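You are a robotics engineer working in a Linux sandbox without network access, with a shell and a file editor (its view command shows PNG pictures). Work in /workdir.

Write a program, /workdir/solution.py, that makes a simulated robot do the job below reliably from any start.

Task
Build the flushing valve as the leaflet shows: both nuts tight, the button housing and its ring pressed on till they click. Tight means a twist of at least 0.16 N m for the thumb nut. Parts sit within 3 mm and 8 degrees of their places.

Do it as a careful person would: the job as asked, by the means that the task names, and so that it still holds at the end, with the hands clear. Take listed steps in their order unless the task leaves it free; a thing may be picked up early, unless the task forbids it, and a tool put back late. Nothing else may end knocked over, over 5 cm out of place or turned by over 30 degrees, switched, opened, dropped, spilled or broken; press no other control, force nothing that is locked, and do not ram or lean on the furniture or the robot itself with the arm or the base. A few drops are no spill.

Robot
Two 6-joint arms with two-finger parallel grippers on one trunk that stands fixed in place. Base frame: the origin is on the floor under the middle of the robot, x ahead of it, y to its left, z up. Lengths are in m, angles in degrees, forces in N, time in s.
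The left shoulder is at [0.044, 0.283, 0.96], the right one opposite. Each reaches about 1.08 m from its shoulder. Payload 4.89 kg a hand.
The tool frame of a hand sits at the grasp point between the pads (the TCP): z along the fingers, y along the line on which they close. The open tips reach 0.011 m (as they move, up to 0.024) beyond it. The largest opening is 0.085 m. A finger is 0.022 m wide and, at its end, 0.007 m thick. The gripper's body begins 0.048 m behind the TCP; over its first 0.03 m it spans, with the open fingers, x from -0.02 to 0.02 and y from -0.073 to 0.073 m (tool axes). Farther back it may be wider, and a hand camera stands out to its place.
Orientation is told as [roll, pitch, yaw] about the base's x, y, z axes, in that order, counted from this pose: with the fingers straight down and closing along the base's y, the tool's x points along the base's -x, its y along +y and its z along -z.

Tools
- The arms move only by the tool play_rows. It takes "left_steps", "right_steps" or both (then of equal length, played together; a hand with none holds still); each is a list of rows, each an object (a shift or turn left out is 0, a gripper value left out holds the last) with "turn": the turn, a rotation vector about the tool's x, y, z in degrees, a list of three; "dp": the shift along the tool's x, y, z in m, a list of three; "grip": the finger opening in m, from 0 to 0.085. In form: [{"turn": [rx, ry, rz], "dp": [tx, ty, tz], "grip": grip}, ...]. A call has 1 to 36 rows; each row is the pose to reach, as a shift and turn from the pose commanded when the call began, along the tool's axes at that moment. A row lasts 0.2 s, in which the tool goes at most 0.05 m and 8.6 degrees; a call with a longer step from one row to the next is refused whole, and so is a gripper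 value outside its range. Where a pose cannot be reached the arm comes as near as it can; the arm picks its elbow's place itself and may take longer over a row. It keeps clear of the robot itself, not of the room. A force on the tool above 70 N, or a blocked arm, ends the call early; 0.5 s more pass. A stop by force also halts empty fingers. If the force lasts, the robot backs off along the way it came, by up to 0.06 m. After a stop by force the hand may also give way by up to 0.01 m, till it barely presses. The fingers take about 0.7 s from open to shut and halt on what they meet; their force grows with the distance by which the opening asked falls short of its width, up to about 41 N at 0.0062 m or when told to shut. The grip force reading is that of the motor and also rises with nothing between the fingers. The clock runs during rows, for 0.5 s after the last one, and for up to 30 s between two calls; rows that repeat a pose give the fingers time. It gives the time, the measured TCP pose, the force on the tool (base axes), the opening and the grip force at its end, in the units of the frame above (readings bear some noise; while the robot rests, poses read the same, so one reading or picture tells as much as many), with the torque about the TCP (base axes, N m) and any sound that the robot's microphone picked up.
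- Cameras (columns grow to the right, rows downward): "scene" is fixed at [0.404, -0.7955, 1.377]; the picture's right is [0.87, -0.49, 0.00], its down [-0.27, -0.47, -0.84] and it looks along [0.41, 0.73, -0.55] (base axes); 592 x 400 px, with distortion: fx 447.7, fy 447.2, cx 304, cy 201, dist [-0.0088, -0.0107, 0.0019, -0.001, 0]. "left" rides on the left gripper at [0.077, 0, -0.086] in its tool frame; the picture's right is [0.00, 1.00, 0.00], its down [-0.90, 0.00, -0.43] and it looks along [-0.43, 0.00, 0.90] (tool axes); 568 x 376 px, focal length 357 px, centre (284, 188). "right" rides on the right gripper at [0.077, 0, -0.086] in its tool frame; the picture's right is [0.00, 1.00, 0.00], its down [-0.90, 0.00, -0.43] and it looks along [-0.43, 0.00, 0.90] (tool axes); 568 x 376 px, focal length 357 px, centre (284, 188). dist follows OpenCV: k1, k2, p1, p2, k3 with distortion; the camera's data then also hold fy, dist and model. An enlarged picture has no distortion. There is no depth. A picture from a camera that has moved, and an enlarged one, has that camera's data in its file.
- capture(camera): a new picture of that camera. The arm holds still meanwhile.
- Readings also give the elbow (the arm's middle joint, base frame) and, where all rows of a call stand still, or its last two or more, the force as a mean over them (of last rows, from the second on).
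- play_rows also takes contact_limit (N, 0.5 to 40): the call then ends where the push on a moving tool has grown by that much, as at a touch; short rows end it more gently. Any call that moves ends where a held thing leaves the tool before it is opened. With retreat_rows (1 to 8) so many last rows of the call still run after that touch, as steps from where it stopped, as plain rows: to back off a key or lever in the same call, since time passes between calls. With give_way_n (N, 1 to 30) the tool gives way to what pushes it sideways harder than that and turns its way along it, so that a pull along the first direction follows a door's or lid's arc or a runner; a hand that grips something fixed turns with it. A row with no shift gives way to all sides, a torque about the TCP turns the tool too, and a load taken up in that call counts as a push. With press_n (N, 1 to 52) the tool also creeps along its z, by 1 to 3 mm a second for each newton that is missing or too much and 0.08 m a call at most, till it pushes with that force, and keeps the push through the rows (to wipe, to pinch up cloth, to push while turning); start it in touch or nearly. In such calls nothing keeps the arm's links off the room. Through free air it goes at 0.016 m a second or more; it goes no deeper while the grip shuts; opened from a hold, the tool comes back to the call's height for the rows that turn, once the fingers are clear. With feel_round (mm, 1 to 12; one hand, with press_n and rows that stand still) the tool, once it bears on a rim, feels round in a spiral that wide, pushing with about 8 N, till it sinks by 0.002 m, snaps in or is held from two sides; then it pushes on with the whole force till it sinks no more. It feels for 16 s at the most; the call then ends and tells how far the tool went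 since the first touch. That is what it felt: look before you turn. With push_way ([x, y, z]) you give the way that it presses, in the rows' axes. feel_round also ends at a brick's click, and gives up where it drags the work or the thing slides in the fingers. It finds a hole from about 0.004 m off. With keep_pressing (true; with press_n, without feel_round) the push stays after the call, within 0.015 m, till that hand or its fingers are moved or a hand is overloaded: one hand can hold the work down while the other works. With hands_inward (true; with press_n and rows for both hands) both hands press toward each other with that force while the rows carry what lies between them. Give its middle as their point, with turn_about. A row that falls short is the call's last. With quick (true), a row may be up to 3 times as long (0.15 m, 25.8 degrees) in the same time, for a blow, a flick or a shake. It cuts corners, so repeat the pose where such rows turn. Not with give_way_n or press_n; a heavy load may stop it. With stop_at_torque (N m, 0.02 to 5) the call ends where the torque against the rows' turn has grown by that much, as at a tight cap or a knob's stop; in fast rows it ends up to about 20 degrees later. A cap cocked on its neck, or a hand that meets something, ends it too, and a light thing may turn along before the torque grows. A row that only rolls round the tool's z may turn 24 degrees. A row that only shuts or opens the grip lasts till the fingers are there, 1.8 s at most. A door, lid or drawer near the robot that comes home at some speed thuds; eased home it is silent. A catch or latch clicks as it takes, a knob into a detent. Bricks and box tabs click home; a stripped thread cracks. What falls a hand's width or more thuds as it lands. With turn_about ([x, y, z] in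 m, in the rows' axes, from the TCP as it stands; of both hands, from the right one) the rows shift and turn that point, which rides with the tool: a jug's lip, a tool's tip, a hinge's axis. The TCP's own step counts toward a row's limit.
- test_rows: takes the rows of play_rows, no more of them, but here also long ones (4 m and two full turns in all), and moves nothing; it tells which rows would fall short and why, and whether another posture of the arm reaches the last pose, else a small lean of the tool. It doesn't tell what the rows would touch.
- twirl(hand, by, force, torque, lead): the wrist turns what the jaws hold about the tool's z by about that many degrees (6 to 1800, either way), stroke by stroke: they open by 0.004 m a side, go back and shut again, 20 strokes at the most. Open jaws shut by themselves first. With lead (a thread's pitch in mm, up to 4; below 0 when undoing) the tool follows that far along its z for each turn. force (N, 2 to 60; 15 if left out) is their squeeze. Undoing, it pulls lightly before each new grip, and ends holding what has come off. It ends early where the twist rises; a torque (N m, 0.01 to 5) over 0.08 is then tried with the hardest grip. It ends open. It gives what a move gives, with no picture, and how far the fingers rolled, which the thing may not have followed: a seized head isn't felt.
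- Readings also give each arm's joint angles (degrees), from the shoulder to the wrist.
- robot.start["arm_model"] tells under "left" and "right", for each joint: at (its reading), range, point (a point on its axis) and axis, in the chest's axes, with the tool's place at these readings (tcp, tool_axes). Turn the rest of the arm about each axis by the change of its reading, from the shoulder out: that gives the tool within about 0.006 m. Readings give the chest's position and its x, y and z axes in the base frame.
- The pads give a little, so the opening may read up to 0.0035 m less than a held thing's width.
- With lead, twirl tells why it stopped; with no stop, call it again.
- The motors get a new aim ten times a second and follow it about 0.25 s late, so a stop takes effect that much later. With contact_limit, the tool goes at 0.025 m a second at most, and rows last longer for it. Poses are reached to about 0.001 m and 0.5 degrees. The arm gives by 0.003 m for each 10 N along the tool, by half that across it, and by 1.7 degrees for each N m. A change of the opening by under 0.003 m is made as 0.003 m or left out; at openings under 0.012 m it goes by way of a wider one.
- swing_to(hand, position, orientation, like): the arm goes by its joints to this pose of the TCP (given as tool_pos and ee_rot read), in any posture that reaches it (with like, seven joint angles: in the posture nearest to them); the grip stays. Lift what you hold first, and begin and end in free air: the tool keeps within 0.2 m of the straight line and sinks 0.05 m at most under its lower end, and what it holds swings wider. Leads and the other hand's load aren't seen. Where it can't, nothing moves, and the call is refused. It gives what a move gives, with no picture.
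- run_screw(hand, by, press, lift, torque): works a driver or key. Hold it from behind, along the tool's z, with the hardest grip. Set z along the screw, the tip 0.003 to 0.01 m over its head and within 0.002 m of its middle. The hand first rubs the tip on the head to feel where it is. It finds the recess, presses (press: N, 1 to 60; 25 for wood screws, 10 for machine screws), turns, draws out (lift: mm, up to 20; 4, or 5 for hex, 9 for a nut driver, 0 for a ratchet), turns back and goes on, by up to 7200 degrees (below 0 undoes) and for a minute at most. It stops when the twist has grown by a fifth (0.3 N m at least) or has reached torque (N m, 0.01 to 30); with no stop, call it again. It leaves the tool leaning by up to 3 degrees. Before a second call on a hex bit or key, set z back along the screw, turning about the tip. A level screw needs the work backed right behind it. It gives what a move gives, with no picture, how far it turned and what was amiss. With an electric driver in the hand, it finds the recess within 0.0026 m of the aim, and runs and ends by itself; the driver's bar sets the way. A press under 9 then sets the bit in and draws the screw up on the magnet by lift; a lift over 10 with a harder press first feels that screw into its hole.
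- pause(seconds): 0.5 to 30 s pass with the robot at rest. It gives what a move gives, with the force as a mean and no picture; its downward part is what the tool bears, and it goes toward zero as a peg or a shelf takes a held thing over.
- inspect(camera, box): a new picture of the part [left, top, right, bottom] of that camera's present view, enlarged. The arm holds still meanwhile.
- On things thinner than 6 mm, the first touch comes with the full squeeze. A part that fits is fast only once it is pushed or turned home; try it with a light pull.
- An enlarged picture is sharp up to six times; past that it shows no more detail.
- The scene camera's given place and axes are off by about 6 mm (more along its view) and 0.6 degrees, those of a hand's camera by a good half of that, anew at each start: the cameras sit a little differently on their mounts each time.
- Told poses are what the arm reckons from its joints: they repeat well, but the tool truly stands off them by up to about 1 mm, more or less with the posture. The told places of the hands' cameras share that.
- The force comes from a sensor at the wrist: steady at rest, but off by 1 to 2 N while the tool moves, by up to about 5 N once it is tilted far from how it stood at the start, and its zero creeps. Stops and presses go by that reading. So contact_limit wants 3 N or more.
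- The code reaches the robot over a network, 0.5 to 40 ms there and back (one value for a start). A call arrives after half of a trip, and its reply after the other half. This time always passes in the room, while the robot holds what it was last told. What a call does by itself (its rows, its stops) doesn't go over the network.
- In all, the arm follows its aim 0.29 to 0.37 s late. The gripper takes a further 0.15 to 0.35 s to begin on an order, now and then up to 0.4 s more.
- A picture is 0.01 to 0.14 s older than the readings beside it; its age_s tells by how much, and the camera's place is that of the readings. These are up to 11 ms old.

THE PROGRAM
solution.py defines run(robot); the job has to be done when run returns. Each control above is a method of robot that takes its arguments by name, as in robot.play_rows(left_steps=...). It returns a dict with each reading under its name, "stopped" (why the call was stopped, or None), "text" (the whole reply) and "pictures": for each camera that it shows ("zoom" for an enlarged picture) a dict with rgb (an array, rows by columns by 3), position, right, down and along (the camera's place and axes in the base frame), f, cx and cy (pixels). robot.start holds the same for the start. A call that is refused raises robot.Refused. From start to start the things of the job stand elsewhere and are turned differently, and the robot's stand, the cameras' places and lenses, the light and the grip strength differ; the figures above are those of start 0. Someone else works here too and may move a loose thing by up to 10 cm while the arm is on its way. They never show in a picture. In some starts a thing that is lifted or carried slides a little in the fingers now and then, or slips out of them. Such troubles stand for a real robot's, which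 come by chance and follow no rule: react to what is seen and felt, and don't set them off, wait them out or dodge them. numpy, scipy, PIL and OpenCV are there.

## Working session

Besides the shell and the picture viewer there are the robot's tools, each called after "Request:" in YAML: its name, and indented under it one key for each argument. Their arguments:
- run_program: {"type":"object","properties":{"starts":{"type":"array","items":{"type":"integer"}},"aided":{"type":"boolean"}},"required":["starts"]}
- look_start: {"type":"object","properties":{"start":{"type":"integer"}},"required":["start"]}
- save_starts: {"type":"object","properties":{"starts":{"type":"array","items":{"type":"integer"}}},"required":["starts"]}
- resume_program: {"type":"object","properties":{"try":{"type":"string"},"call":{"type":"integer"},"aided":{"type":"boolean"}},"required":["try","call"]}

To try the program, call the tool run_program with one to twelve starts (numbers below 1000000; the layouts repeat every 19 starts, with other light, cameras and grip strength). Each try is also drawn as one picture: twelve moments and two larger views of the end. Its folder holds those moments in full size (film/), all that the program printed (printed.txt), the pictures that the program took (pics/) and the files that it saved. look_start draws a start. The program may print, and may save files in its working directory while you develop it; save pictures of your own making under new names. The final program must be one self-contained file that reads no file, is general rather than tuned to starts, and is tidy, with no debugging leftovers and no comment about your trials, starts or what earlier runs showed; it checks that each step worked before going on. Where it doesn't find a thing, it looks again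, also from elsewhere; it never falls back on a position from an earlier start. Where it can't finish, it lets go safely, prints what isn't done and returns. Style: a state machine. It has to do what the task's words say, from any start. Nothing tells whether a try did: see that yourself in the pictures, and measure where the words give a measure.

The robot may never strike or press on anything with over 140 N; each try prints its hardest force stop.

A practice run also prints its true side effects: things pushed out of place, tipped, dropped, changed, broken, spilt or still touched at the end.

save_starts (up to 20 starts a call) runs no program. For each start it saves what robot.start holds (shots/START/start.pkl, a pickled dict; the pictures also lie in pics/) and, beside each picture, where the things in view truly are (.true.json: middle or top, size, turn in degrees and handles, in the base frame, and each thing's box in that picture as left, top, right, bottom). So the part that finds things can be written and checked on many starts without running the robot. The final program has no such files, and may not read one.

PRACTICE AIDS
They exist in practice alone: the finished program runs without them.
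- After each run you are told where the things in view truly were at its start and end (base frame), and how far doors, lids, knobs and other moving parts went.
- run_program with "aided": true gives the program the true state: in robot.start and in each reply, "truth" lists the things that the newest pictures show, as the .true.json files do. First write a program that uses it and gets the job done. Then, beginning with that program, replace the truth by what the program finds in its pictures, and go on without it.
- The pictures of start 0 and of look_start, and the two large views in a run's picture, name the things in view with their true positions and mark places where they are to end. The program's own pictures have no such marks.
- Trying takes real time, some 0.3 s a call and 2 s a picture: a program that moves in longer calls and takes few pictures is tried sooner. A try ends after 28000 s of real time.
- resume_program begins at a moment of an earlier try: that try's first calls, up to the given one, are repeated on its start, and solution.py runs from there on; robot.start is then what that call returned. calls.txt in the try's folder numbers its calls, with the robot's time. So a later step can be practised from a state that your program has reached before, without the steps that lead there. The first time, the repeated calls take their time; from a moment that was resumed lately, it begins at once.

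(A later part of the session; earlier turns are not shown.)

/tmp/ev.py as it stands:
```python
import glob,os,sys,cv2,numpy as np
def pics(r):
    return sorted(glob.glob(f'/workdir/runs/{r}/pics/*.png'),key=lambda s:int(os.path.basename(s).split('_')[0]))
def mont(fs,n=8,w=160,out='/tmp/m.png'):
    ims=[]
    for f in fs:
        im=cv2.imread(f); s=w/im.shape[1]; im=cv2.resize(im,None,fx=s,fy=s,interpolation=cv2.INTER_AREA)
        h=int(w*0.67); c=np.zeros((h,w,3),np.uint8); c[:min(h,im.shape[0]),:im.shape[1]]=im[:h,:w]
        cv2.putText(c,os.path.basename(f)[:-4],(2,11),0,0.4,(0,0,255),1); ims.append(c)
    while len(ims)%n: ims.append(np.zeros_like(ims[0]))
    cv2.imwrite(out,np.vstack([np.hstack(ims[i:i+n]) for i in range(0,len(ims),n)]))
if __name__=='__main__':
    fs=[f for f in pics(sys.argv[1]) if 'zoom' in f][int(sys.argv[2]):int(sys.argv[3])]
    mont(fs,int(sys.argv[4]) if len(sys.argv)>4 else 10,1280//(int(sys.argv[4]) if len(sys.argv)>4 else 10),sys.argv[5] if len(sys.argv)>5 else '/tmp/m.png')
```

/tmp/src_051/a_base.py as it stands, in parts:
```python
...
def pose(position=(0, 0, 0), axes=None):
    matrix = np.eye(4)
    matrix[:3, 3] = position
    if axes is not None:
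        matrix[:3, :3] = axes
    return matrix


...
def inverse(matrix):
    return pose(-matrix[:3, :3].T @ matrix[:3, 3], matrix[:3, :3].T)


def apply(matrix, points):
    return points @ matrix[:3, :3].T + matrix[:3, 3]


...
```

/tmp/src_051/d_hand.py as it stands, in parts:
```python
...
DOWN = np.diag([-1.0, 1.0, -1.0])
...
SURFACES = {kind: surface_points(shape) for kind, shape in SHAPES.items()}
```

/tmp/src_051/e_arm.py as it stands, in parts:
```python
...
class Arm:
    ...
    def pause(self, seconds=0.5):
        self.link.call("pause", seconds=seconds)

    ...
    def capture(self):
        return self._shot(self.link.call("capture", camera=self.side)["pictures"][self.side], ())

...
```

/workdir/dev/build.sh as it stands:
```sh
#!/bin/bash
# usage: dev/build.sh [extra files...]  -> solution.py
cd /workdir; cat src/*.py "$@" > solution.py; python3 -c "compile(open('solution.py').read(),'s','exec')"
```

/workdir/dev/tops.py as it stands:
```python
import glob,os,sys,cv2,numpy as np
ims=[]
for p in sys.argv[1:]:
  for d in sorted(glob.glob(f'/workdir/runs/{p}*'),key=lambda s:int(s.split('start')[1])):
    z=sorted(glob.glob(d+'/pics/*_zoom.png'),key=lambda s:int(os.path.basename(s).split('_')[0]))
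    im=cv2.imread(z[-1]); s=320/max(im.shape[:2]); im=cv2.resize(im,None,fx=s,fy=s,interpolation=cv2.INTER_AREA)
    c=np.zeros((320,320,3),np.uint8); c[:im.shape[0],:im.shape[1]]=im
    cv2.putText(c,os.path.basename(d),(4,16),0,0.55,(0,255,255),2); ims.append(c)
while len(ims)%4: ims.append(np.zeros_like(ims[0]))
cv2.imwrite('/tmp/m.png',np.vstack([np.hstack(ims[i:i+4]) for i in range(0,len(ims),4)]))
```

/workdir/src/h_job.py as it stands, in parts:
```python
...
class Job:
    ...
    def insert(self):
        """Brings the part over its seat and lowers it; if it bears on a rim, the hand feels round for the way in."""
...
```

```bash
cd /workdir && grep -l "not seen clearly" runs/0[345]*/printed.txt; dev/build.sh && rm -rf /tmp/src_057 && cp -r src /tmp/src_057 && cp solution.py dev/final_057.py && diff dev/final_051.py solution.py
```

```text
runs/052_start112/printed.txt
1087a1088,1091
>     @property
>     def is_fastened(self):
>         return self.kind == "nut" or self.press is not None
> 
1092,1093c1096,1097
<     Step("large float", "pipe", 157, 56, near=60, drop=20),
<     Step("small float", "pipe", 157, 90, near=45),
---
>     Step("large float", "pipe", 157, 56, near=97, drop=20),
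>     Step("small float", "pipe", 157, 90, near=63),
1481c1485
<         self.surveyed, self.fallen, self.base_spot = False, set(), None
---
>         self.surveyed, self.valve_is_in_doubt, self.fallen, self.base_spot = False, False, set(), None
1604c1608
<         A button that keeps the next part from going in may have been knocked; it is then to be fitted again."""
---
>         Parts that have been knocked out of their places are to be fitted again."""
1610c1614
<         if self.jams == self.MOST_JAMS and is_button(bench.valve[-1].kind) and not self.last_part_sits(arm):
---
>         while self.valve_is_in_doubt and bench.fitted and not self.last_part_sits(arm):
1612c1616
<         self.jams = 0
---
>         self.valve_is_in_doubt = False
1621c1625
<             return self.bench.sits(Part(part.kind, self.locate(arm, part, 0.003).pose), step)
---
>             return step.is_fastened or self.bench.sits(Part(part.kind, self.locate(arm, part, 0.003).pose), step)
1875c1879
<         if in_place and (step.kind == "nut" or step.press):
---
>         if in_place and step.is_fastened:
1943a1948
>                 self.valve_is_in_doubt = True
1972a1978
>                 self.valve_is_in_doubt = True
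```

Request:
run_program:
  starts: [123,124,125,126,127,128,129,130,131,132,133,134]

```text
start 123: the program ran to its end; ended at 1097 s after 561 calls; force stops 0; side effects: none; picture: runs/057_start123/film.png
truly, at the start (base frame, m): flushing valve base middle [0.861, -0.182, 0.819], turned 79.0 degrees; valve seal middle [0.728, 0.145, 0.747], turned -68.0 degrees; overflow pipe middle [1.015, 0.043, 0.796], turned -30.0 degrees; large float middle [0.702, -0.172, 0.757], turned -134.0 degrees; small float middle [0.706, -0.045, 0.75], turned 17.0 degrees; valve bridge middle [0.954, -0.356, 0.745], turned 70.0 degrees; large button middle [0.752, 0.038, 0.752], turned -8.0 degrees; small button middle [0.876, -0.537, 0.752], turned 151.0 degrees; thumb nut middle [0.851, -0.005, 0.748], turned 78.0 degrees; thumb nut middle [0.643, -0.345, 0.748], turned -154.0 degrees; button housing middle [0.728, -0.415, 0.758], turned -107.0 degrees; button ring middle [0.753, -0.317, 0.747], turned 137.0 degrees
truly, at the end (base frame, m): flushing valve base middle [0.844, -0.19, 0.819], turned 64.0 degrees; valve seal middle [0.845, -0.19, 0.777], turned -89.0 degrees; overflow pipe middle [0.844, -0.19, 0.84], turned -56.0 degrees; large float middle [0.844, -0.19, 0.813], turned -128.0 degrees; small float middle [0.845, -0.19, 0.84], turned 21.0 degrees; valve bridge middle [0.844, -0.19, 0.88], turned 64.0 degrees; large button middle [0.84, -0.196, 0.923], turned 64.0 degrees; small button middle [0.85, -0.179, 0.923], turned 64.0 degrees; thumb nut middle [0.864, -0.149, 0.893], turned 75.0 degrees; thumb nut middle [0.824, -0.23, 0.893], turned -149.0 degrees; button housing middle [0.844, -0.19, 0.903], turned -60.0 degrees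; button ring middle [0.844, -0.19, 0.919], turned 160.0 degrees
pick: the housing is not where it was

start 124: the program ran to its end; ended at 1103 s after 579 calls; force stops 0; side effects: none; picture: runs/057_start124/film.png
truly, at the start (base frame, m): flushing valve base middle [0.71, -0.13, 0.819], turned -134.0 degrees; valve seal middle [0.867, 0.055, 0.747], turned -75.0 degrees; overflow pipe middle [1.007, 0.096, 0.796], turned 30.0 degrees; large float middle [0.714, 0.136, 0.757], turned -176.0 degrees; small float middle [0.889, 0.162, 0.75], turned 140.0 degrees; valve bridge middle [0.876, -0.092, 0.745], turned 10.0 degrees; large button middle [0.677, 0.056, 0.752], turned 22.0 degrees; small button middle [0.912, -0.203, 0.752], turned -81.0 degrees; thumb nut middle [0.862, -0.169, 0.748], turned -97.0 degrees; thumb nut middle [0.729, -0.391, 0.748], turned 93.0 degrees; button housing middle [0.792, -0.455, 0.758], turned 133.0 degrees; button ring middle [0.753, -0.295, 0.747], turned -87.0 degrees
truly, at the end (base frame, m): flushing valve base middle [0.703, -0.088, 0.819], turned -120.0 degrees; valve seal middle [0.703, -0.088, 0.777], turned -128.0 degrees; overflow pipe middle [0.703, -0.088, 0.84], turned -30.0 degrees; large float middle [0.703, -0.088, 0.813], turned 110.0 degrees; small float middle [0.704, -0.088, 0.84], turned 170.0 degrees; valve bridge middle [0.704, -0.088, 0.88], turned 60.0 degrees; large button middle [0.701, -0.095, 0.923], turned 61.0 degrees; small button middle [0.71, -0.077, 0.923], turned 61.0 degrees; thumb nut middle [0.726, -0.049, 0.893], turned -75.0 degrees; thumb nut middle [0.681, -0.127, 0.893], turned 113.0 degrees; button housing middle [0.704, -0.088, 0.903], turned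 161.0 degrees; button ring middle [0.704, -0.088, 0.919], turned -57.0 degrees
pick: the bridge did not come up

start 125: the program ran to its end; ended at 1186 s after 620 calls; force stops 0; side effects: none; picture: runs/057_start125/film.png
truly, at the start (base frame, m): flushing valve base middle [0.865, 0.032, 0.819], turned 172.0 degrees; valve seal middle [0.784, 0.4, 0.747], turned -77.0 degrees; overflow pipe middle [0.736, 0.197, 0.796], turned -159.0 degrees; large float middle [0.832, 0.218, 0.757], turned -138.0 degrees; small float middle [0.87, 0.326, 0.75], turned -90.0 degrees; valve bridge middle [0.868, -0.182, 0.745], turned 116.0 degrees; large button middle [0.7, -0.052, 0.752], turned 100.0 degrees; small button middle [0.743, 0.052, 0.752], turned 102.0 degrees; thumb nut middle [0.748, 0.295, 0.748], turned -100.0 degrees; thumb nut middle [0.766, -0.13, 0.748], turned -96.0 degrees; button housing middle [0.779, -0.309, 0.758], turned -113.0 degrees; button ring middle [0.769, -0.222, 0.747], turned 86.0 degrees
truly, at the end (base frame, m): flushing valve base middle [0.739, 0.028, 0.819], turned 165.0 degrees; valve seal middle [0.739, 0.027, 0.777], turned -151.0 degrees; overflow pipe middle [0.739, 0.028, 0.84], turned -174.0 degrees; large float middle [0.739, 0.028, 0.813], turned -165.0 degrees; small float middle [0.738, 0.029, 0.84], turned -120.0 degrees; valve bridge middle [0.739, 0.028, 0.88], turned 165.0 degrees; large button middle [0.731, 0.029, 0.923], turned -14.0 degrees; small button middle [0.751, 0.026, 0.923], turned -14.0 degrees; thumb nut middle [0.783, 0.016, 0.893], turned 176.0 degrees; thumb nut middle [0.696, 0.04, 0.893], turned -179.0 degrees; button housing middle [0.739, 0.028, 0.903],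 turned -53.0 degrees; button ring middle [0.739, 0.028, 0.919], turned 116.0 degrees
pick: the nut is not where it was

start 126: the program ran to its end; ended at 1514 s after 1049 calls; force stops 0; side effects: none; picture: runs/057_start126/film.png
truly, at the start (base frame, m): flushing valve base middle [0.71, 0.022, 0.819], turned 4.0 degrees; valve seal middle [0.925, 0.075, 0.747], turned -145.0 degrees; overflow pipe middle [0.841, -0.022, 0.796], turned 118.0 degrees; large float middle [0.811, 0.195, 0.757], turned -95.0 degrees; small float middle [0.677, 0.158, 0.75], turned -37.0 degrees; valve bridge middle [0.994, -0.13, 0.745], turned 88.0 degrees; large button middle [0.782, -0.231, 0.752], turned -45.0 degrees; small button middle [0.937, -0.028, 0.752], turned -27.0 degrees; thumb nut middle [0.721, -0.137, 0.748], turned -160.0 degrees; thumb nut middle [0.73, -0.264, 0.748], turned 176.0 degrees; button housing middle [0.912, -0.381, 0.758], turned -86.0 degrees; button ring middle [0.95, -0.271, 0.747], turned 36.0 degrees
truly, at the end (base frame, m): flushing valve base middle [0.71, 0.022, 0.819], turned 4.0 degrees; valve seal middle [0.925, 0.075, 0.747], turned -145.0 degrees; overflow pipe middle [0.841, -0.022, 0.796], turned 117.0 degrees; large float middle [0.811, 0.195, 0.757], turned -95.0 degrees; small float middle [0.677, 0.158, 0.75], turned -37.0 degrees; valve bridge middle [0.796, -0.354, 0.745], turned 118.0 degrees; large button middle [0.782, -0.231, 0.752], turned -45.0 degrees; small button middle [0.897, -0.07, 0.748], turned -125.0 degrees; thumb nut middle [0.721, -0.137, 0.748], turned -160.0 degrees; thumb nut middle [0.73, -0.264, 0.748], turned 176.0 degrees; button housing middle [0.912, -0.381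, 0.758], turned -86.0 degrees; button ring middle [0.95, -0.271, 0.747], turned 36.0 degrees
ies on the row's line, as far along as the tool got
pick: the right arm was stopped: stopped in row 1 (right hand): the force on the tool changed by as much as was asked; the commanded pose now lies on the row's line, as far along as the tool got
pick: the right arm was stopped: stopped in row 1 (right hand): the force on the tool changed by as much as was asked; the commanded pose now lies on the row's line, as far along as the tool got
pick: the right arm was stopped: stopped in row 1 (right hand): the force on the tool changed by as much as was asked; the commanded pose now lies on the row's line, as far along as the tool got
pick: the right arm was stopped: stopped in row 1 (right hand): the force on the tool changed by as much as was asked; the commanded pose now lies on the row's line, as far along as the tool got
pick: the right arm was stopped: stopped in row 1 (right hand): the force on the tool changed by as much as was asked; the commanded pose now lies on the row's line, as far along as the tool got
pick: the right arm was stopped: stopped in row 1 (right hand): the force on the tool changed by as much as was asked; the commanded pose now lies on the row's line, as far along as the tool got
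pick: the right arm was stopped: stopped in row 1 (right hand): the force on the tool changed by as much as was asked; the commanded pose now lies on the row's line, as far along as the tool got
pick: the right arm was stopped: stopped in row 1 (right hand): the force on the tool changed by as much as was asked; the commanded pose now lies on the row's line, as far along as the tool got
pick: the right arm was stopped: stopped in row 1 (right hand): the force on the tool changed by as much as was asked; the commanded pose now lies on the row's line, as far along as the tool got
pick: the right arm was stopped: stopped in row 1 (right hand): the force on the tool changed by as much as was asked; the commanded pose now lies on the row's line, as far along as the tool got
pick: the right arm was stopped: stopped in row 1 (right hand): the force on the tool changed by as much as was asked; the commanded pose now lies on the row's line, as far along as the tool got
pick: the right arm was stopped: stopped in row 1 (right hand): the force on the tool changed by as much as was asked; the commanded pose now lies on the row's line, as far along as the tool got
Not done: seal, pipe, large float, small float, bridge, nut, nut, housing, small button, large button, ring

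start 127: the program ran to its end; ended at 1197 s after 613 calls; force stops 0; side effects: none; picture: runs/057_start127/film.png
truly, at the start (base frame, m): flushing valve base middle [0.801, -0.088, 0.819], turned 168.0 degrees; valve seal middle [0.698, 0.333, 0.747], turned 178.0 degrees; overflow pipe middle [0.73, 0.22, 0.796], turned -103.0 degrees; large float middle [0.778, 0.325, 0.757], turned -69.0 degrees; small float middle [0.888, 0.208, 0.75], turned -20.0 degrees; valve bridge middle [0.947, -0.173, 0.745], turned -59.0 degrees; large button middle [0.773, 0.019, 0.752], turned 86.0 degrees; small button middle [0.81, 0.099, 0.752], turned 79.0 degrees; thumb nut middle [0.992, 0.014, 0.748], turned 151.0 degrees; thumb nut middle [1.051, -0.137, 0.748], turned -163.0 degrees; button housing middle [0.891, -0.365, 0.758], turned 13.0 degrees; button ring middle [0.738, -0.273, 0.747], turned 93.0 degrees
truly, at the end (base frame, m): flushing valve base middle [0.758, -0.02, 0.819], turned 146.0 degrees; valve seal middle [0.759, -0.02, 0.777], turned -167.0 degrees; overflow pipe middle [0.759, -0.02, 0.84], turned -142.0 degrees; large float middle [0.759, -0.021, 0.813], turned -116.0 degrees; small float middle [0.759, -0.02, 0.84], turned -39.0 degrees; valve bridge middle [0.759, -0.02, 0.88], turned -34.0 degrees; large button middle [0.753, -0.016, 0.923], turned -35.0 degrees; small button middle [0.769, -0.026, 0.923], turned -35.0 degrees; thumb nut middle [0.796, -0.045, 0.893], turned 81.0 degrees; thumb nut middle [0.721, 0.005, 0.893], turned -86.0 degrees; button housing middle [0.759, -0.02, 0.903], turned 24.0 degrees; button ring middle [0.759, -0.02, 0.919], turned 134.0 degrees

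start 128: the program ran to its end; ended at 1134 s after 592 calls; force stops 0; side effects: none; picture: runs/057_start128/film.png
truly, at the start (base frame, m): flushing valve base middle [0.89, 0.034, 0.819], turned 157.0 degrees; valve seal middle [0.701, 0.232, 0.747], turned -147.0 degrees; overflow pipe middle [0.677, -0.201, 0.796], turned 156.0 degrees; large float middle [0.814, 0.218, 0.757], turned -150.0 degrees; small float middle [0.665, -0.033, 0.75], turned -32.0 degrees; valve bridge middle [0.91, -0.149, 0.745], turned -116.0 degrees; large button middle [0.898, -0.261, 0.752], turned -131.0 degrees; small button middle [0.986, -0.383, 0.752], turned 51.0 degrees; thumb nut middle [0.748, -0.06, 0.748], turned -98.0 degrees; thumb nut middle [0.813, -0.208, 0.748], turned 1.0 degrees; button housing middle [0.747, -0.319, 0.758], turned -93.0 degrees; button ring middle [0.794, -0.399, 0.747], turned -2.0 degrees
truly, at the end (base frame, m): flushing valve base middle [0.722, 0.063, 0.819], turned 163.0 degrees; valve seal middle [0.723, 0.063, 0.777], turned -123.0 degrees; overflow pipe middle [0.723, 0.062, 0.84], turned 169.0 degrees; large float middle [0.722, 0.062, 0.813], turned -167.0 degrees; small float middle [0.723, 0.062, 0.84], turned -49.0 degrees; valve bridge middle [0.723, 0.063, 0.88], turned 163.0 degrees; large button middle [0.715, 0.065, 0.923], turned -16.0 degrees; small button middle [0.734, 0.061, 0.923], turned -16.0 degrees; thumb nut middle [0.765, 0.05, 0.893], turned -2.0 degrees; thumb nut middle [0.679, 0.076, 0.893], turned -68.0 degrees; button housing middle [0.723, 0.063, 0.903], turned -64.0 degrees; button ring middle [0.723, 0.063, 0.919], turned 40.0 degrees
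pick: the pipe is not where it was

start 129: the program ran to its end; ended at 1267 s after 712 calls; force stops 0; side effects: none; picture: runs/057_start129/film.png
truly, at the start (base frame, m): flushing valve base middle [0.845, 0.132, 0.819], turned -88.0 degrees; valve seal middle [0.835, 0.471, 0.747], turned 11.0 degrees; overflow pipe middle [1.025, 0.233, 0.796], turned -150.0 degrees; large float middle [0.912, 0.257, 0.757], turned 177.0 degrees; small float middle [0.931, 0.418, 0.75], turned -82.0 degrees; valve bridge middle [0.998, 0.088, 0.745], turned 26.0 degrees; large button middle [0.664, -0.214, 0.752], turned -23.0 degrees; small button middle [0.692, 0.161, 0.752], turned -18.0 degrees; thumb nut middle [0.706, 0.083, 0.748], turned 178.0 degrees; thumb nut middle [0.788, -0.103, 0.748], turned -110.0 degrees; button housing middle [0.858, -0.071, 0.758], turned 97.0 degrees; button ring middle [0.7, -0.034, 0.747], turned 67.0 degrees
truly, at the end (base frame, m): flushing valve base middle [0.825, 0.126, 0.819], turned -98.0 degrees; valve seal middle [0.824, 0.126, 0.777], turned -28.0 degrees; overflow pipe middle [0.824, 0.126, 0.841], turned 172.0 degrees; large float middle [0.824, 0.127, 0.813], turned 122.0 degrees; small float middle [0.824, 0.126, 0.84], turned -150.0 degrees; valve bridge middle [0.825, 0.125, 0.88], turned -98.0 degrees; large button middle [0.827, 0.134, 0.923], turned -98.0 degrees; small button middle [0.823, 0.113, 0.923], turned -98.0 degrees; thumb nut middle [0.818, 0.081, 0.893], turned -141.0 degrees; thumb nut middle [0.831, 0.17, 0.893], turned -50.0 degrees; button housing middle [0.825, 0.125, 0.903], turned 73.0 degrees; button ring middle [0.825, 0.125, 0.919], turned 104.0 degrees
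check: the seal is not where it was
pick: the nut is not where it was

start 130: the program ran to its end; ended at 1062 s after 560 calls; force stops 0; side effects: none; picture: runs/057_start130/film.png
truly, at the start (base frame, m): flushing valve base middle [0.907, -0.134, 0.819], turned 169.0 degrees; valve seal middle [0.851, -0.003, 0.747], turned -148.0 degrees; overflow pipe middle [0.869, 0.122, 0.796], turned 153.0 degrees; large float middle [0.7, 0.074, 0.757], turned 59.0 degrees; small float middle [0.757, -0.141, 0.75], turned 40.0 degrees; valve bridge middle [0.983, -0.432, 0.745], turned -1.0 degrees; large button middle [0.71, -0.346, 0.752], turned -123.0 degrees; small button middle [0.795, 0.064, 0.752], turned 77.0 degrees; thumb nut middle [0.729, -0.065, 0.748], turned -159.0 degrees; thumb nut middle [0.673, -0.153, 0.748], turned 79.0 degrees; button housing middle [0.858, -0.317, 0.758], turned 163.0 degrees; button ring middle [0.803, -0.51, 0.747], turned 26.0 degrees
truly, at the end (base frame, m): flushing valve base middle [0.843, -0.177, 0.819], turned -174.0 degrees; valve seal middle [0.843, -0.177, 0.777], turned -113.0 degrees; overflow pipe middle [0.843, -0.177, 0.84], turned 129.0 degrees; large float middle [0.843, -0.177, 0.813], turned 35.0 degrees; small float middle [0.842, -0.177, 0.84], turned 1.0 degrees; valve bridge middle [0.843, -0.177, 0.88], turned 6.0 degrees; large button middle [0.835, -0.177, 0.923], turned 7.0 degrees; small button middle [0.856, -0.175, 0.923], turned 6.0 degrees; thumb nut middle [0.887, -0.172, 0.893], turned 141.0 degrees; thumb nut middle [0.798, -0.182, 0.893], turned 20.0 degrees; button housing middle [0.843, -0.177, 0.903], turned 169.0 degrees; button ring middle [0.843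, -0.177, 0.919], turned 47.0 degrees

start 131: the program ran to its end; ended at 1503 s after 816 calls; force stops 0; side effects: none; picture: runs/057_start131/film.png
truly, at the start (base frame, m): flushing valve base middle [0.938, -0.162, 0.819], turned 121.0 degrees; valve seal middle [0.728, 0.026, 0.747], turned -58.0 degrees; overflow pipe middle [0.868, 0.017, 0.796], turned -52.0 degrees; large float middle [0.733, 0.238, 0.757], turned 3.0 degrees; small float middle [0.86, 0.162, 0.75], turned 81.0 degrees; valve bridge middle [0.861, -0.34, 0.745], turned 40.0 degrees; large button middle [0.677, -0.251, 0.752], turned -165.0 degrees; small button middle [0.715, -0.345, 0.752], turned -87.0 degrees; thumb nut middle [0.94, 0.033, 0.748], turned 133.0 degrees; thumb nut middle [0.778, -0.173, 0.748], turned 35.0 degrees; button housing middle [0.71, -0.145, 0.758], turned -113.0 degrees; button ring middle [0.695, -0.44, 0.747], turned 37.0 degrees
truly, at the end (base frame, m): flushing valve base middle [0.747, 0.01, 0.819], turned 132.0 degrees; valve seal middle [0.747, 0.009, 0.777], turned -49.0 degrees; overflow pipe middle [0.747, 0.01, 0.84], turned -55.0 degrees; large float middle [0.747, 0.009, 0.813], turned -15.0 degrees; small float middle [0.747, 0.01, 0.84], turned 78.0 degrees; valve bridge middle [0.747, 0.01, 0.88], turned -47.0 degrees; large button middle [0.742, 0.015, 0.923], turned -49.0 degrees; small button middle [0.756, 0.001, 0.923], turned -49.0 degrees; thumb nut middle [0.777, -0.024, 0.893], turned -158.0 degrees; thumb nut middle [0.717, 0.043, 0.893], turned 96.0 degrees; button housing middle [0.747, 0.01, 0.903], turned -131.0 degrees; button ring middle [0.747, 0.01, 0.919], turned 64.0 degrees
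aim: the right arm was stopped: stopped in row 11 (right hand): the held thing left the tool; the commanded pose is now the measured one

start 132: the program ran to its end; ended at 1407 s after 778 calls; force stops 0; side effects: none; picture: runs/057_start132/film.png
truly, at the start (base frame, m): flushing valve base middle [0.914, -0.045, 0.819], turned 9.0 degrees; valve seal middle [0.684, 0.057, 0.747], turned 136.0 degrees; overflow pipe middle [0.766, 0.078, 0.796], turned 91.0 degrees; large float middle [0.906, 0.13, 0.757], turned -67.0 degrees; small float middle [0.771, -0.002, 0.75], turned -55.0 degrees; valve bridge middle [0.916, -0.338, 0.745], turned 89.0 degrees; large button middle [0.813, -0.329, 0.752], turned 128.0 degrees; small button middle [0.709, -0.112, 0.752], turned 42.0 degrees; thumb nut middle [0.877, -0.435, 0.748], turned -170.0 degrees; thumb nut middle [0.821, -0.242, 0.748], turned 166.0 degrees; button housing middle [0.69, -0.26, 0.758], turned 69.0 degrees; button ring middle [0.675, -0.439, 0.747], turned -41.0 degrees
truly, at the end (base frame, m): flushing valve base middle [0.83, -0.129, 0.819], turned 30.0 degrees; valve seal middle [0.83, -0.129, 0.777], turned 94.0 degrees; overflow pipe middle [0.83, -0.129, 0.84], turned 76.0 degrees; large float middle [0.829, -0.129, 0.813], turned -85.0 degrees; small float middle [0.83, -0.13, 0.84], turned -57.0 degrees; valve bridge middle [0.83, -0.129, 0.88], turned -150.0 degrees; large button middle [0.824, -0.133, 0.923], turned 30.0 degrees; small button middle [0.841, -0.122, 0.923], turned 30.0 degrees; thumb nut middle [0.791, -0.152, 0.893], turned 172.0 degrees; thumb nut middle [0.869, -0.107, 0.893], turned 99.0 degrees; button housing middle [0.83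, -0.129, 0.903], turned 84.0 degrees; button ring middle [0.83, -0.129, 0.919], turned -41.0 degrees
pick: the nut is not where it was
aim: the right arm was stopped: stopped in row 8 (right hand): the held thing left the tool; the commanded pose is now the measured one
set_down: the left arm was stopped: stopped in row 5 (left hand): the held thing left the tool; the commanded pose is now the measured one

start 133: the program ran to its end; ended at 1191 s after 631 calls; force stops 0; side effects: none; picture: runs/057_start133/film.png
truly, at the start (base frame, m): flushing valve base middle [0.895, 0.195, 0.819], turned -33.0 degrees; valve seal middle [0.688, 0.178, 0.747], turned 80.0 degrees; overflow pipe middle [0.689, 0.082, 0.796], turned -177.0 degrees; large float middle [0.85, 0.042, 0.757], turned -159.0 degrees; small float middle [0.685, -0.115, 0.75], turned -19.0 degrees; valve bridge middle [0.815, -0.15, 0.745], turned -40.0 degrees; large button middle [0.701, -0.204, 0.752], turned -161.0 degrees; small button middle [0.724, -0.351, 0.752], turned 109.0 degrees; thumb nut middle [0.884, -0.039, 0.748], turned -146.0 degrees; thumb nut middle [0.648, -0.18, 0.748], turned -72.0 degrees; button housing middle [0.826, -0.31, 0.758], turned 152.0 degrees; button ring middle [0.81, -0.427, 0.747], turned -167.0 degrees
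truly, at the end (base frame, m): flushing valve base middle [0.748, 0.021, 0.819], turned 28.0 degrees; valve seal middle [0.749, 0.021, 0.777], turned 43.0 degrees; overflow pipe middle [0.748, 0.021, 0.841], turned 166.0 degrees; large float middle [0.748, 0.021, 0.813], turned -133.0 degrees; small float middle [0.748, 0.021, 0.84], turned -6.0 degrees; valve bridge middle [0.749, 0.021, 0.88], turned 28.0 degrees; large button middle [0.742, 0.017, 0.923], turned 28.0 degrees; small button middle [0.76, 0.028, 0.923], turned 28.0 degrees; thumb nut middle [0.788, 0.042, 0.893], turned 163.0 degrees; thumb nut middle [0.709, 0.0, 0.893], turned -109.0 degrees; button housing middle [0.749, 0.021, 0.903], turned 179.0 degrees; button ring middle [0.749, 0.021, 0.919], turned 176.0 degrees
pick: the large float is not where it was

start 134: the program ran to its end; ended at 1081 s after 564 calls; force stops 0; side effects: none; picture: runs/057_start134/film.png
truly, at the start (base frame, m): flushing valve base middle [0.811, -0.158, 0.819], turned 103.0 degrees; valve seal middle [0.913, 0.127, 0.747], turned -48.0 degrees; overflow pipe middle [0.649, 0.034, 0.796], turned 62.0 degrees; large float middle [0.779, 0.091, 0.757], turned -138.0 degrees; small float middle [0.898, -0.025, 0.75], turned 41.0 degrees; valve bridge middle [0.908, -0.344, 0.745], turned 143.0 degrees; large button middle [0.929, -0.126, 0.752], turned 41.0 degrees; small button middle [0.643, -0.448, 0.752], turned -37.0 degrees; thumb nut middle [0.803, -0.303, 0.748], turned 67.0 degrees; thumb nut middle [0.76, -0.024, 0.748], turned -74.0 degrees; button housing middle [0.66, -0.556, 0.758], turned -88.0 degrees; button ring middle [0.723, -0.406, 0.747], turned 168.0 degrees
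truly, at the end (base frame, m): flushing valve base middle [0.811, -0.158, 0.819], turned 104.0 degrees; valve seal middle [0.811, -0.158, 0.777], turned -76.0 degrees; overflow pipe middle [0.811, -0.157, 0.841], turned 16.0 degrees; large float middle [0.81, -0.158, 0.813], turned 164.0 degrees; small float middle [0.81, -0.158, 0.84], turned 24.0 degrees; valve bridge middle [0.812, -0.157, 0.88], turned 104.0 degrees; large button middle [0.811, -0.15, 0.923], turned -76.0 degrees; small button middle [0.815, -0.17, 0.923], turned -76.0 degrees; thumb nut middle [0.8, -0.114, 0.893], turned 114.0 degrees; thumb nut middle [0.822, -0.202, 0.893], turned -7.0 degrees; button housing middle [0.812, -0.157, 0.903], turned -90.0 degrees; button ring middle [0.812, -0.157, 0.919], turned -178.0 degrees
pick: the large button is not where it was
```

```bash
cd /workdir && cmp solution.py dev/final_057.py; cut -c1-110 runs/057_start126/printed.txt | uniq -c; python3 dev/tops.py 057; cp /tmp/m.png /tmp/tops.png; python3 /tmp/ev.py 057_start126 22 82 10 /tmp/m126.png
```

```text
      1 set_down: the right arm was stopped: stopped in row 5 (right hand): the held thing left the tool; the commande
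      1 pick: the small button is not in the fingers
     16 pick: the right arm was stopped: stopped in row 1 (right hand): the force on the tool changed by as much as wa
      1 Not done: seal, pipe, large float, small float, bridge, nut, nut, housing, small button, large button, ring
```

View /tmp/m126.png

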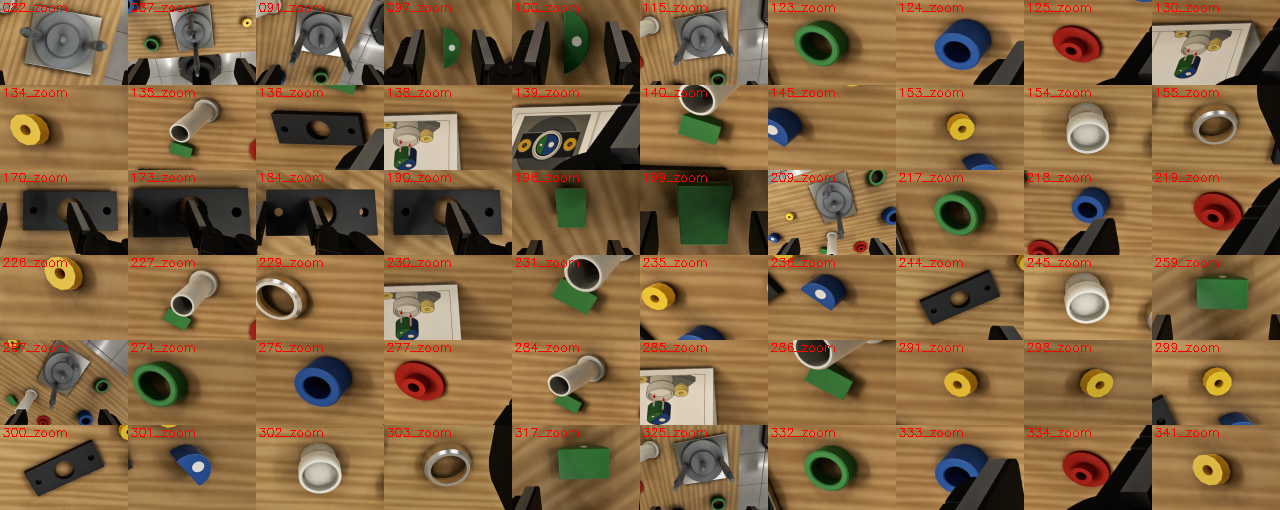

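View /tmp/tops.png

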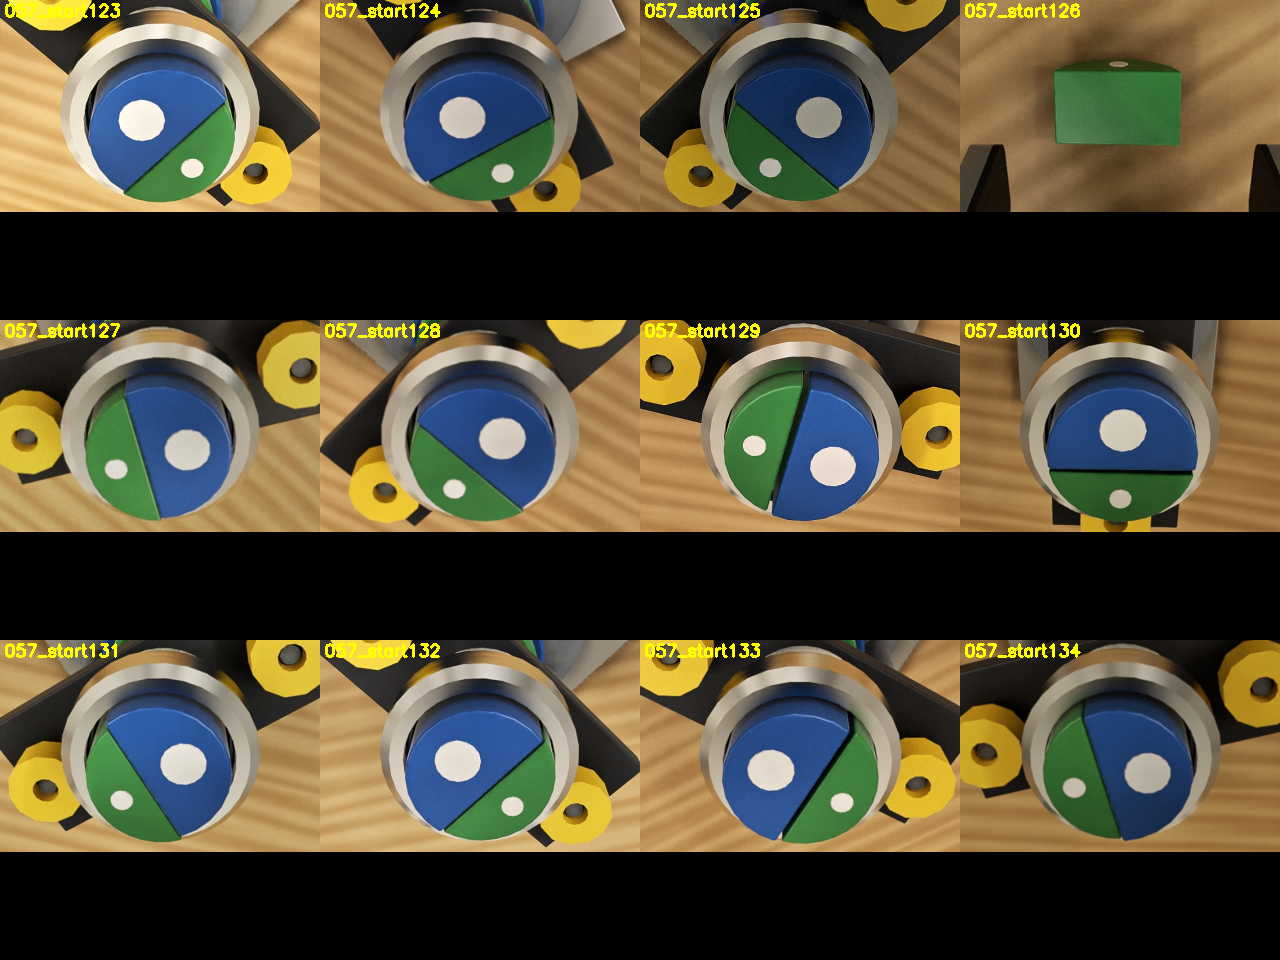

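```bash
cd /workdir && python3 - <<'P'
import sys,json; sys.path.insert(0,'/tmp')
from ev import *
r='057_start126'
calls=[l.split() for l in open(f'/workdir/runs/{r}/calls.txt')]
shots=[int(c[0]) for c in calls if c[-1] in('inspect','capture')]
fs=[f for f in pics(r) if not os.path.basename(f).startswith('000')]
m={os.path.basename(f)[:-4]:s for s,f in zip(shots,fs)}
for k in ('196_zoom','199_zoom','259_zoom','317_zoom'): print(k,m[k],[(c[0],c[1],c[-1]) for c in calls[m[k]-1:m[k]+5]])
P
sed -n '/def tipping_holds/,/def righting_holds/p' src/g_plan.py; sed -n '/^class Hold/,/^def first/p' src/g_plan.py | head -48; sed -n '/def take_pose/,/^$/p' src/*.py
```

```text
196_zoom 166 [('166', '236.9', 'inspect'), ('167', '237.9', 'play_rows'), ('168', '239.1', 'play_rows'), ('169', '239.1', 'inspect'), ('170', '240.1', 'play_rows'), ('171', '241.0', 'play_rows')]
199_zoom 169 [('169', '239.1', 'inspect'), ('170', '240.1', 'play_rows'), ('171', '241.0', 'play_rows'), ('172', '242.0', 'play_rows'), ('173', '243.5', 'play_rows'), ('174', '244.8', 'play_rows')]
259_zoom 224 [('224', '317.9', 'inspect'), ('225', '318.9', 'play_rows'), ('226', '320.4', 'play_rows'), ('227', '321.3', 'play_rows'), ('228', '325.3', 'play_rows'), ('229', '330.8', 'play_rows')]
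317_zoom 278 [('278', '393.4', 'inspect'), ('279', '394.5', 'play_rows'), ('280', '396.1', 'play_rows'), ('281', '397.0', 'play_rows'), ('282', '401.0', 'play_rows'), ('283', '405.1', 'play_rows')]
    def tipping_holds(self, part, where, angle, end_grip=None):
        """Yields holds on a fallen part, each with axes to set it down with that give the grip's frame this tilt."""
        obstacles, frame = self.obstacles(but=[part]), end_grip.frame if end_grip else pose()
        for off, sign in product((10, -10, 0, 20, -20, 5, -5, 35, -35, 50, -50, 65, -65), (1, -1)):
            lean = sign * ((angle + tilt(where @ frame)) / 2 + off)
            for hold in islice(self.holds(part, where, self.arms, end_grip or pinch(part.kind, lean), lean, obstacles), 3):
                axes = frame[:3, :3].T @ turn(hold.in_hand[1, :3], -sign * angle)
                there = resting(part.kind, self.base.place, axes)
                tool = hold.keep_off_table(there).tool_for(there)
                if (hold.is_handy(there) and apply(tool, box_corners(PALM_BOXES))[:, 2].min() > TABLE_Z + 6 * MM
                        and (end_grip or not is_on_its_face(part.kind, there))):
                    yield hold, axes

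    def askew_holds(self, part):
        """Yields holds on either end of a lying pipe along which no hand can lean:
        the open fingers come down askew, and turn it as they close."""
        obstacles = self.obstacles(but=[part])
        ends = ((45, 30, 95), (135, 42, 30), (30, 30, 95), (150, 42, 30))
        for skew, (lean, width, tips), sign in product((0, 25, -25, 40, -40, 55, -55), ends, (1, -1)):
            change = turned_about(pose(), tips * MM * EZ, turn(EX, skew))
            grip, where = Grip((0, 180), width, tips, spare=84 - width, deeper=5, change=change), part.pose @ change
            for hold in self.holds(part, where, self.arms, grip, sign * lean, obstacles):
                if self.room_to_come_down(hold, where, part.surface) > 2 * MM:
                    yield hold, where[:3, :3]

    def righting_holds(self, part, where):
class Hold:
    """An arm's hold on a part: its pose in the tool's frame, and by how much the camera misjudges its place there."""
    arm: Arm
    part: Part
    grip: Grip
    in_hand: np.ndarray
    misjudged: np.ndarray = 0

    def tool_for(self, where):
        """The tool's pose that puts the part at this pose."""
        return where @ inverse(self.in_hand)

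    def depth(self, where):
        """How far the fingers reach down below the top of the part at this pose."""
        return Part(self.part.kind, where).top - lowest_finger(self.tool_for(where), self.grip.width * MM)

    def keep_off_table(self, where):
        """Takes the grip higher if the fingers would touch the table with the part at this pose."""
        tool = self.tool_for(where)
        short = Part(self.part.kind, where).foot + MM - lowest_finger(tool, self.grip.width * MM)
        self.in_hand = inverse(shifted(tool, max(0, short) * EZ)) @ where
        return self

    def is_handy(self, where):
        """Whether the pads stand level and the hand over the table with the part at this pose."""
        _, across, along = self.tool_for(where)[2, :3]
        return abs(across) < 0.35 and along < -0.25


def backed_off(tool):
    return shifted(tool, -0.09 * tool[:3, 2])


def first(options):
    def take_pose(self, fit, table_z):
        """Takes the pose of the fit, made to rest on the table if it nearly does."""
        self.pose = fit.pose
        if self.foot < table_z + 4.5 * MM:
            self.pose = shifted(self.pose, fit.sight * (table_z - self.foot) / fit.sight[2])
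            if tilt(self.pose) < 2.5:
                self.pose = fit.standing_at(table_z)
        if self.lies and self.kind not in PERIODS:
            self.pose = pose(self.place, turn(EZ, heading(self.pose[:3, 2])) @ turn(EY, tilt(self.pose)))
```

```bash
cd /workdir && cat > solution.py <<'P'
def run(robot):
    r=robot.start
    print({k:r.get(k) for k in ('t','right_tool_pos','right_ee_rot','right_contact_force','right_ft_torque','right_finger_gap','stopped')})
    robot.capture(camera='right'); robot.inspect(camera='right',box=[150,150,420,376])
    r=robot.pause(seconds=1); print({k:r.get(k) for k in ('right_tool_pos','right_contact_force','right_ft_torque')})
P
```

```text
(no output)
```

Request:
resume_program:
  try: "057_start126"
  call: 226

```text
start 126: the program ran to its end; ended at 322 s after 3 calls; force stops 0; side effects: flush pipe is still touched; picture: runs/058_start126/film.png
truly, at the start (base frame, m): flushing valve base middle [0.71, 0.022, 0.819], turned 4.0 degrees; valve seal middle [0.925, 0.075, 0.747], turned -145.0 degrees; overflow pipe middle [0.841, -0.022, 0.796], turned 118.0 degrees; large float middle [0.811, 0.195, 0.757], turned -95.0 degrees; small float middle [0.677, 0.158, 0.75], turned -37.0 degrees; valve bridge middle [0.994, -0.13, 0.745], turned 88.0 degrees; large button middle [0.782, -0.231, 0.752], turned -45.0 degrees; small button middle [0.937, -0.028, 0.752], turned -27.0 degrees; thumb nut middle [0.721, -0.137, 0.748], turned -160.0 degrees; thumb nut middle [0.73, -0.264, 0.748], turned 176.0 degrees; button housing middle [0.912, -0.381, 0.758], turned -86.0 degrees; button ring middle [0.95, -0.271, 0.747], turned 36.0 degrees
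truly, at the end (base frame, m): flushing valve base middle [0.71, 0.022, 0.819], turned 4.0 degrees; valve seal middle [0.925, 0.075, 0.747], turned -145.0 degrees; overflow pipe middle [0.841, -0.022, 0.797], turned 118.0 degrees; large float middle [0.811, 0.195, 0.757], turned -95.0 degrees; small float middle [0.677, 0.158, 0.75], turned -37.0 degrees; valve bridge middle [0.796, -0.354, 0.745], turned 118.0 degrees; large button middle [0.782, -0.231, 0.752], turned -45.0 degrees; small button middle [0.897, -0.07, 0.748], turned -125.0 degrees; thumb nut middle [0.721, -0.137, 0.748], turned -160.0 degrees; thumb nut middle [0.73, -0.264, 0.748], turned 176.0 degrees; button housing middle [0.912, -0.381, 0.758], turned -86.0 degrees; button ring middle [0.95, -0.271, 0.747], turned 36.0 degrees; flushing valve leaflet middle [1.176, -0.057, 0.873], turned -88.0 degrees
{'t': 320.4, 'right_tool_pos': [0.8933, -0.0651, 0.7818], 'right_ee_rot': [5.6, 10.6, 145.7], 'right_contact_force': [0.1, -0.7, 2.6], 'right_ft_torque': [0.19, 0.06, 0.02], 'right_finger_gap': 0.0565, 'stopped': "stopped in row 1 (right hand): the force on the tool changed by as much as was asked; the commanded pose now lies on the row's line, as far along as the tool got"}
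{'right_tool_pos': [0.8934, -0.0651, 0.782], 'right_contact_force': [0.3, -0.9, 1.9], 'right_ft_torque': [0.18, 0.06, 0.01]}
```

```bash
cd /workdir && dev/build.sh && python3 - <<'P'
import sys; sys.path.insert(0,'/tmp')
from ev import *
d=sorted(glob.glob('/workdir/runs/*_start126'))[-1]; r=os.path.basename(d); print(r)
p='/workdir/runs/057_start126/pics/'
mont([p+'196_zoom.png',p+'199_zoom.png',p+'259_zoom.png']+pics(r)[-2:]+[sorted(glob.glob(d+'/film/*'))[-1]],3,426)
P
```

```text
058_start126
```

View /tmp/m.png

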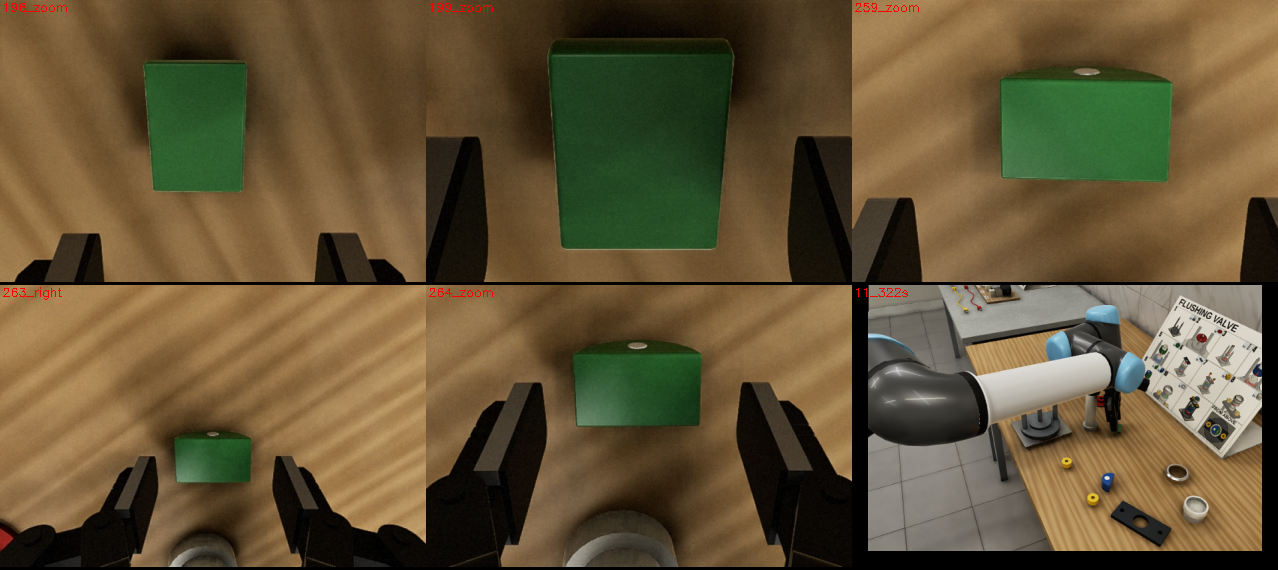

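```bash
cd /workdir && grep -n "PALM_BOXES =" -B3 -A6 src/*.py; sed -n '/def clearance/,/def line/p' src/e_arm.py; sed -n '/    def holds(/,/def hold_to_fit/p' src/g_plan.py | head -24; sed -n '/def obstacles/,/^$/p' src/g_plan.py; cat > /tmp/y.py <<'P'
import sys; exec(open('/workdir/solution.py').read())
T=pose([0.8934,-0.0651,0.782],Rotation.from_euler('xyz',[5.6,10.6,145.7],degrees=True).as_matrix()@DOWN)
P=apply(inverse(T),apply(pose([0.841,-0.022,0.741]),SURFACES['pipe']))
P=P[P[:,2]<-0.04]
print(np.round(P.min(0)*1000),np.round(P.max(0)*1000))
i=np.argsort(P[:,2])[:6]; print(np.round(P[i]*1000,1)); i=np.argsort(-P[:,0])[:6]; print(np.round(P[i]*1000,1))
P
python3 /tmp/y.py
```

```text
src/d_hand.py-32-    return np.vstack([boxes, mirrored])
src/d_hand.py-33-
src/d_hand.py-34-
src/d_hand.py:35:PALM_BOXES = np.array([[(-0.020, 0.020), (-0.068, 0.068), (-0.112, -0.048)],
src/d_hand.py-36-                       [(-0.038, 0.038), (-0.038, 0.038), (-0.200, -0.112)],
src/d_hand.py-37-                       [(0.060, 0.100), (-0.020, 0.020), (-0.125, -0.080)],
src/d_hand.py-38-                       [(0.038, 0.075), (-0.010, 0.010), (-0.145, -0.110)],
src/d_hand.py-39-                       [(-0.058, -0.030), (-0.018, 0.018), (-0.140, -0.098)]])
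src/d_hand.py-40-
src/d_hand.py-41-
    def clearance(self, tool, gap, obstacles):
        """The least distance from the hand and the forearm to the obstacles and the table, up to 0.03 m."""
        boxes = np.vstack([finger_boxes(gap), PALM_BOXES])
        corners, bones = box_corners(boxes), self.posture(tool).bones
        near = apply(inverse(tool), obstacles)
        near = near[np.all((near > corners.min(0) - 0.03) & (near < corners.max(0) + 0.03), axis=1)]
        tall = obstacles[obstacles[:, 2] > np.min(bones, axis=(0, 1))[2] - 0.09]
        return min(0.03, box_distance(near, boxes),
                   apply(tool, box_corners(PALM_BOXES))[:, 2].min() - self.table_z,
                   np.min(bones, axis=(0, 1))[2] - 0.06 - self.table_z,
                   *(segment_distance(tall, a, b) - 0.06 for a, b in bones))

    def line(self, start, end, shift=ROW_SHIFT, twist=ROW_TURN):
    def holds(self, part, where, arms, grip, lean, obstacles):
        """Yields the holds by which the part can be taken up at this pose, the easiest first."""
        def strain(hold):
            posture = hold.arm.posture(hold.tool_for(where))
            return abs(posture.roll) + 1000 * posture.stretch

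        holds = [Hold(arm, part, grip, grip.in_hand(yaw, lean)) for arm in arms for yaw in grip.yaws]
        tight = []
        for hold in sorted((hold.keep_off_table(where) for hold in holds if hold.is_handy(where)), key=strain):
            room = self.room_to_come_down(hold, where, obstacles)
            if room > 18 * MM:
                yield hold
            elif room > 4 * MM:
                tight.append((room, hold))
        yield from (hold for _, hold in sorted(tight, key=lambda entry: -entry[0]))

    def hold_to_fit(self, part, where, base_spot, step=None):
    def obstacles(self, but=()):
        return np.vstack([self.surfaces(but), self.table.obstacles]) if self.table else self.surfaces(but)

[-76. -17. -85.] [-39.  17. -40.]
[[-59.9  -3.7 -85.2]
 [-66.8  -4.3 -85.1]
 [-64.7  -7.7 -85. ]
 [-62.    2.9 -85. ]
 [-68.   -0.6 -84.9]
 [-61.8 -10.3 -84.7]]
[[-38.7   0.5 -79.3]
 [-38.9   4.5 -78.9]
 [-39.4  -3.3 -79.8]
 [-39.5   0.1 -74.6]
 [-39.7   4.  -74.3]
 [-40.1   8.2 -78.8]]
```

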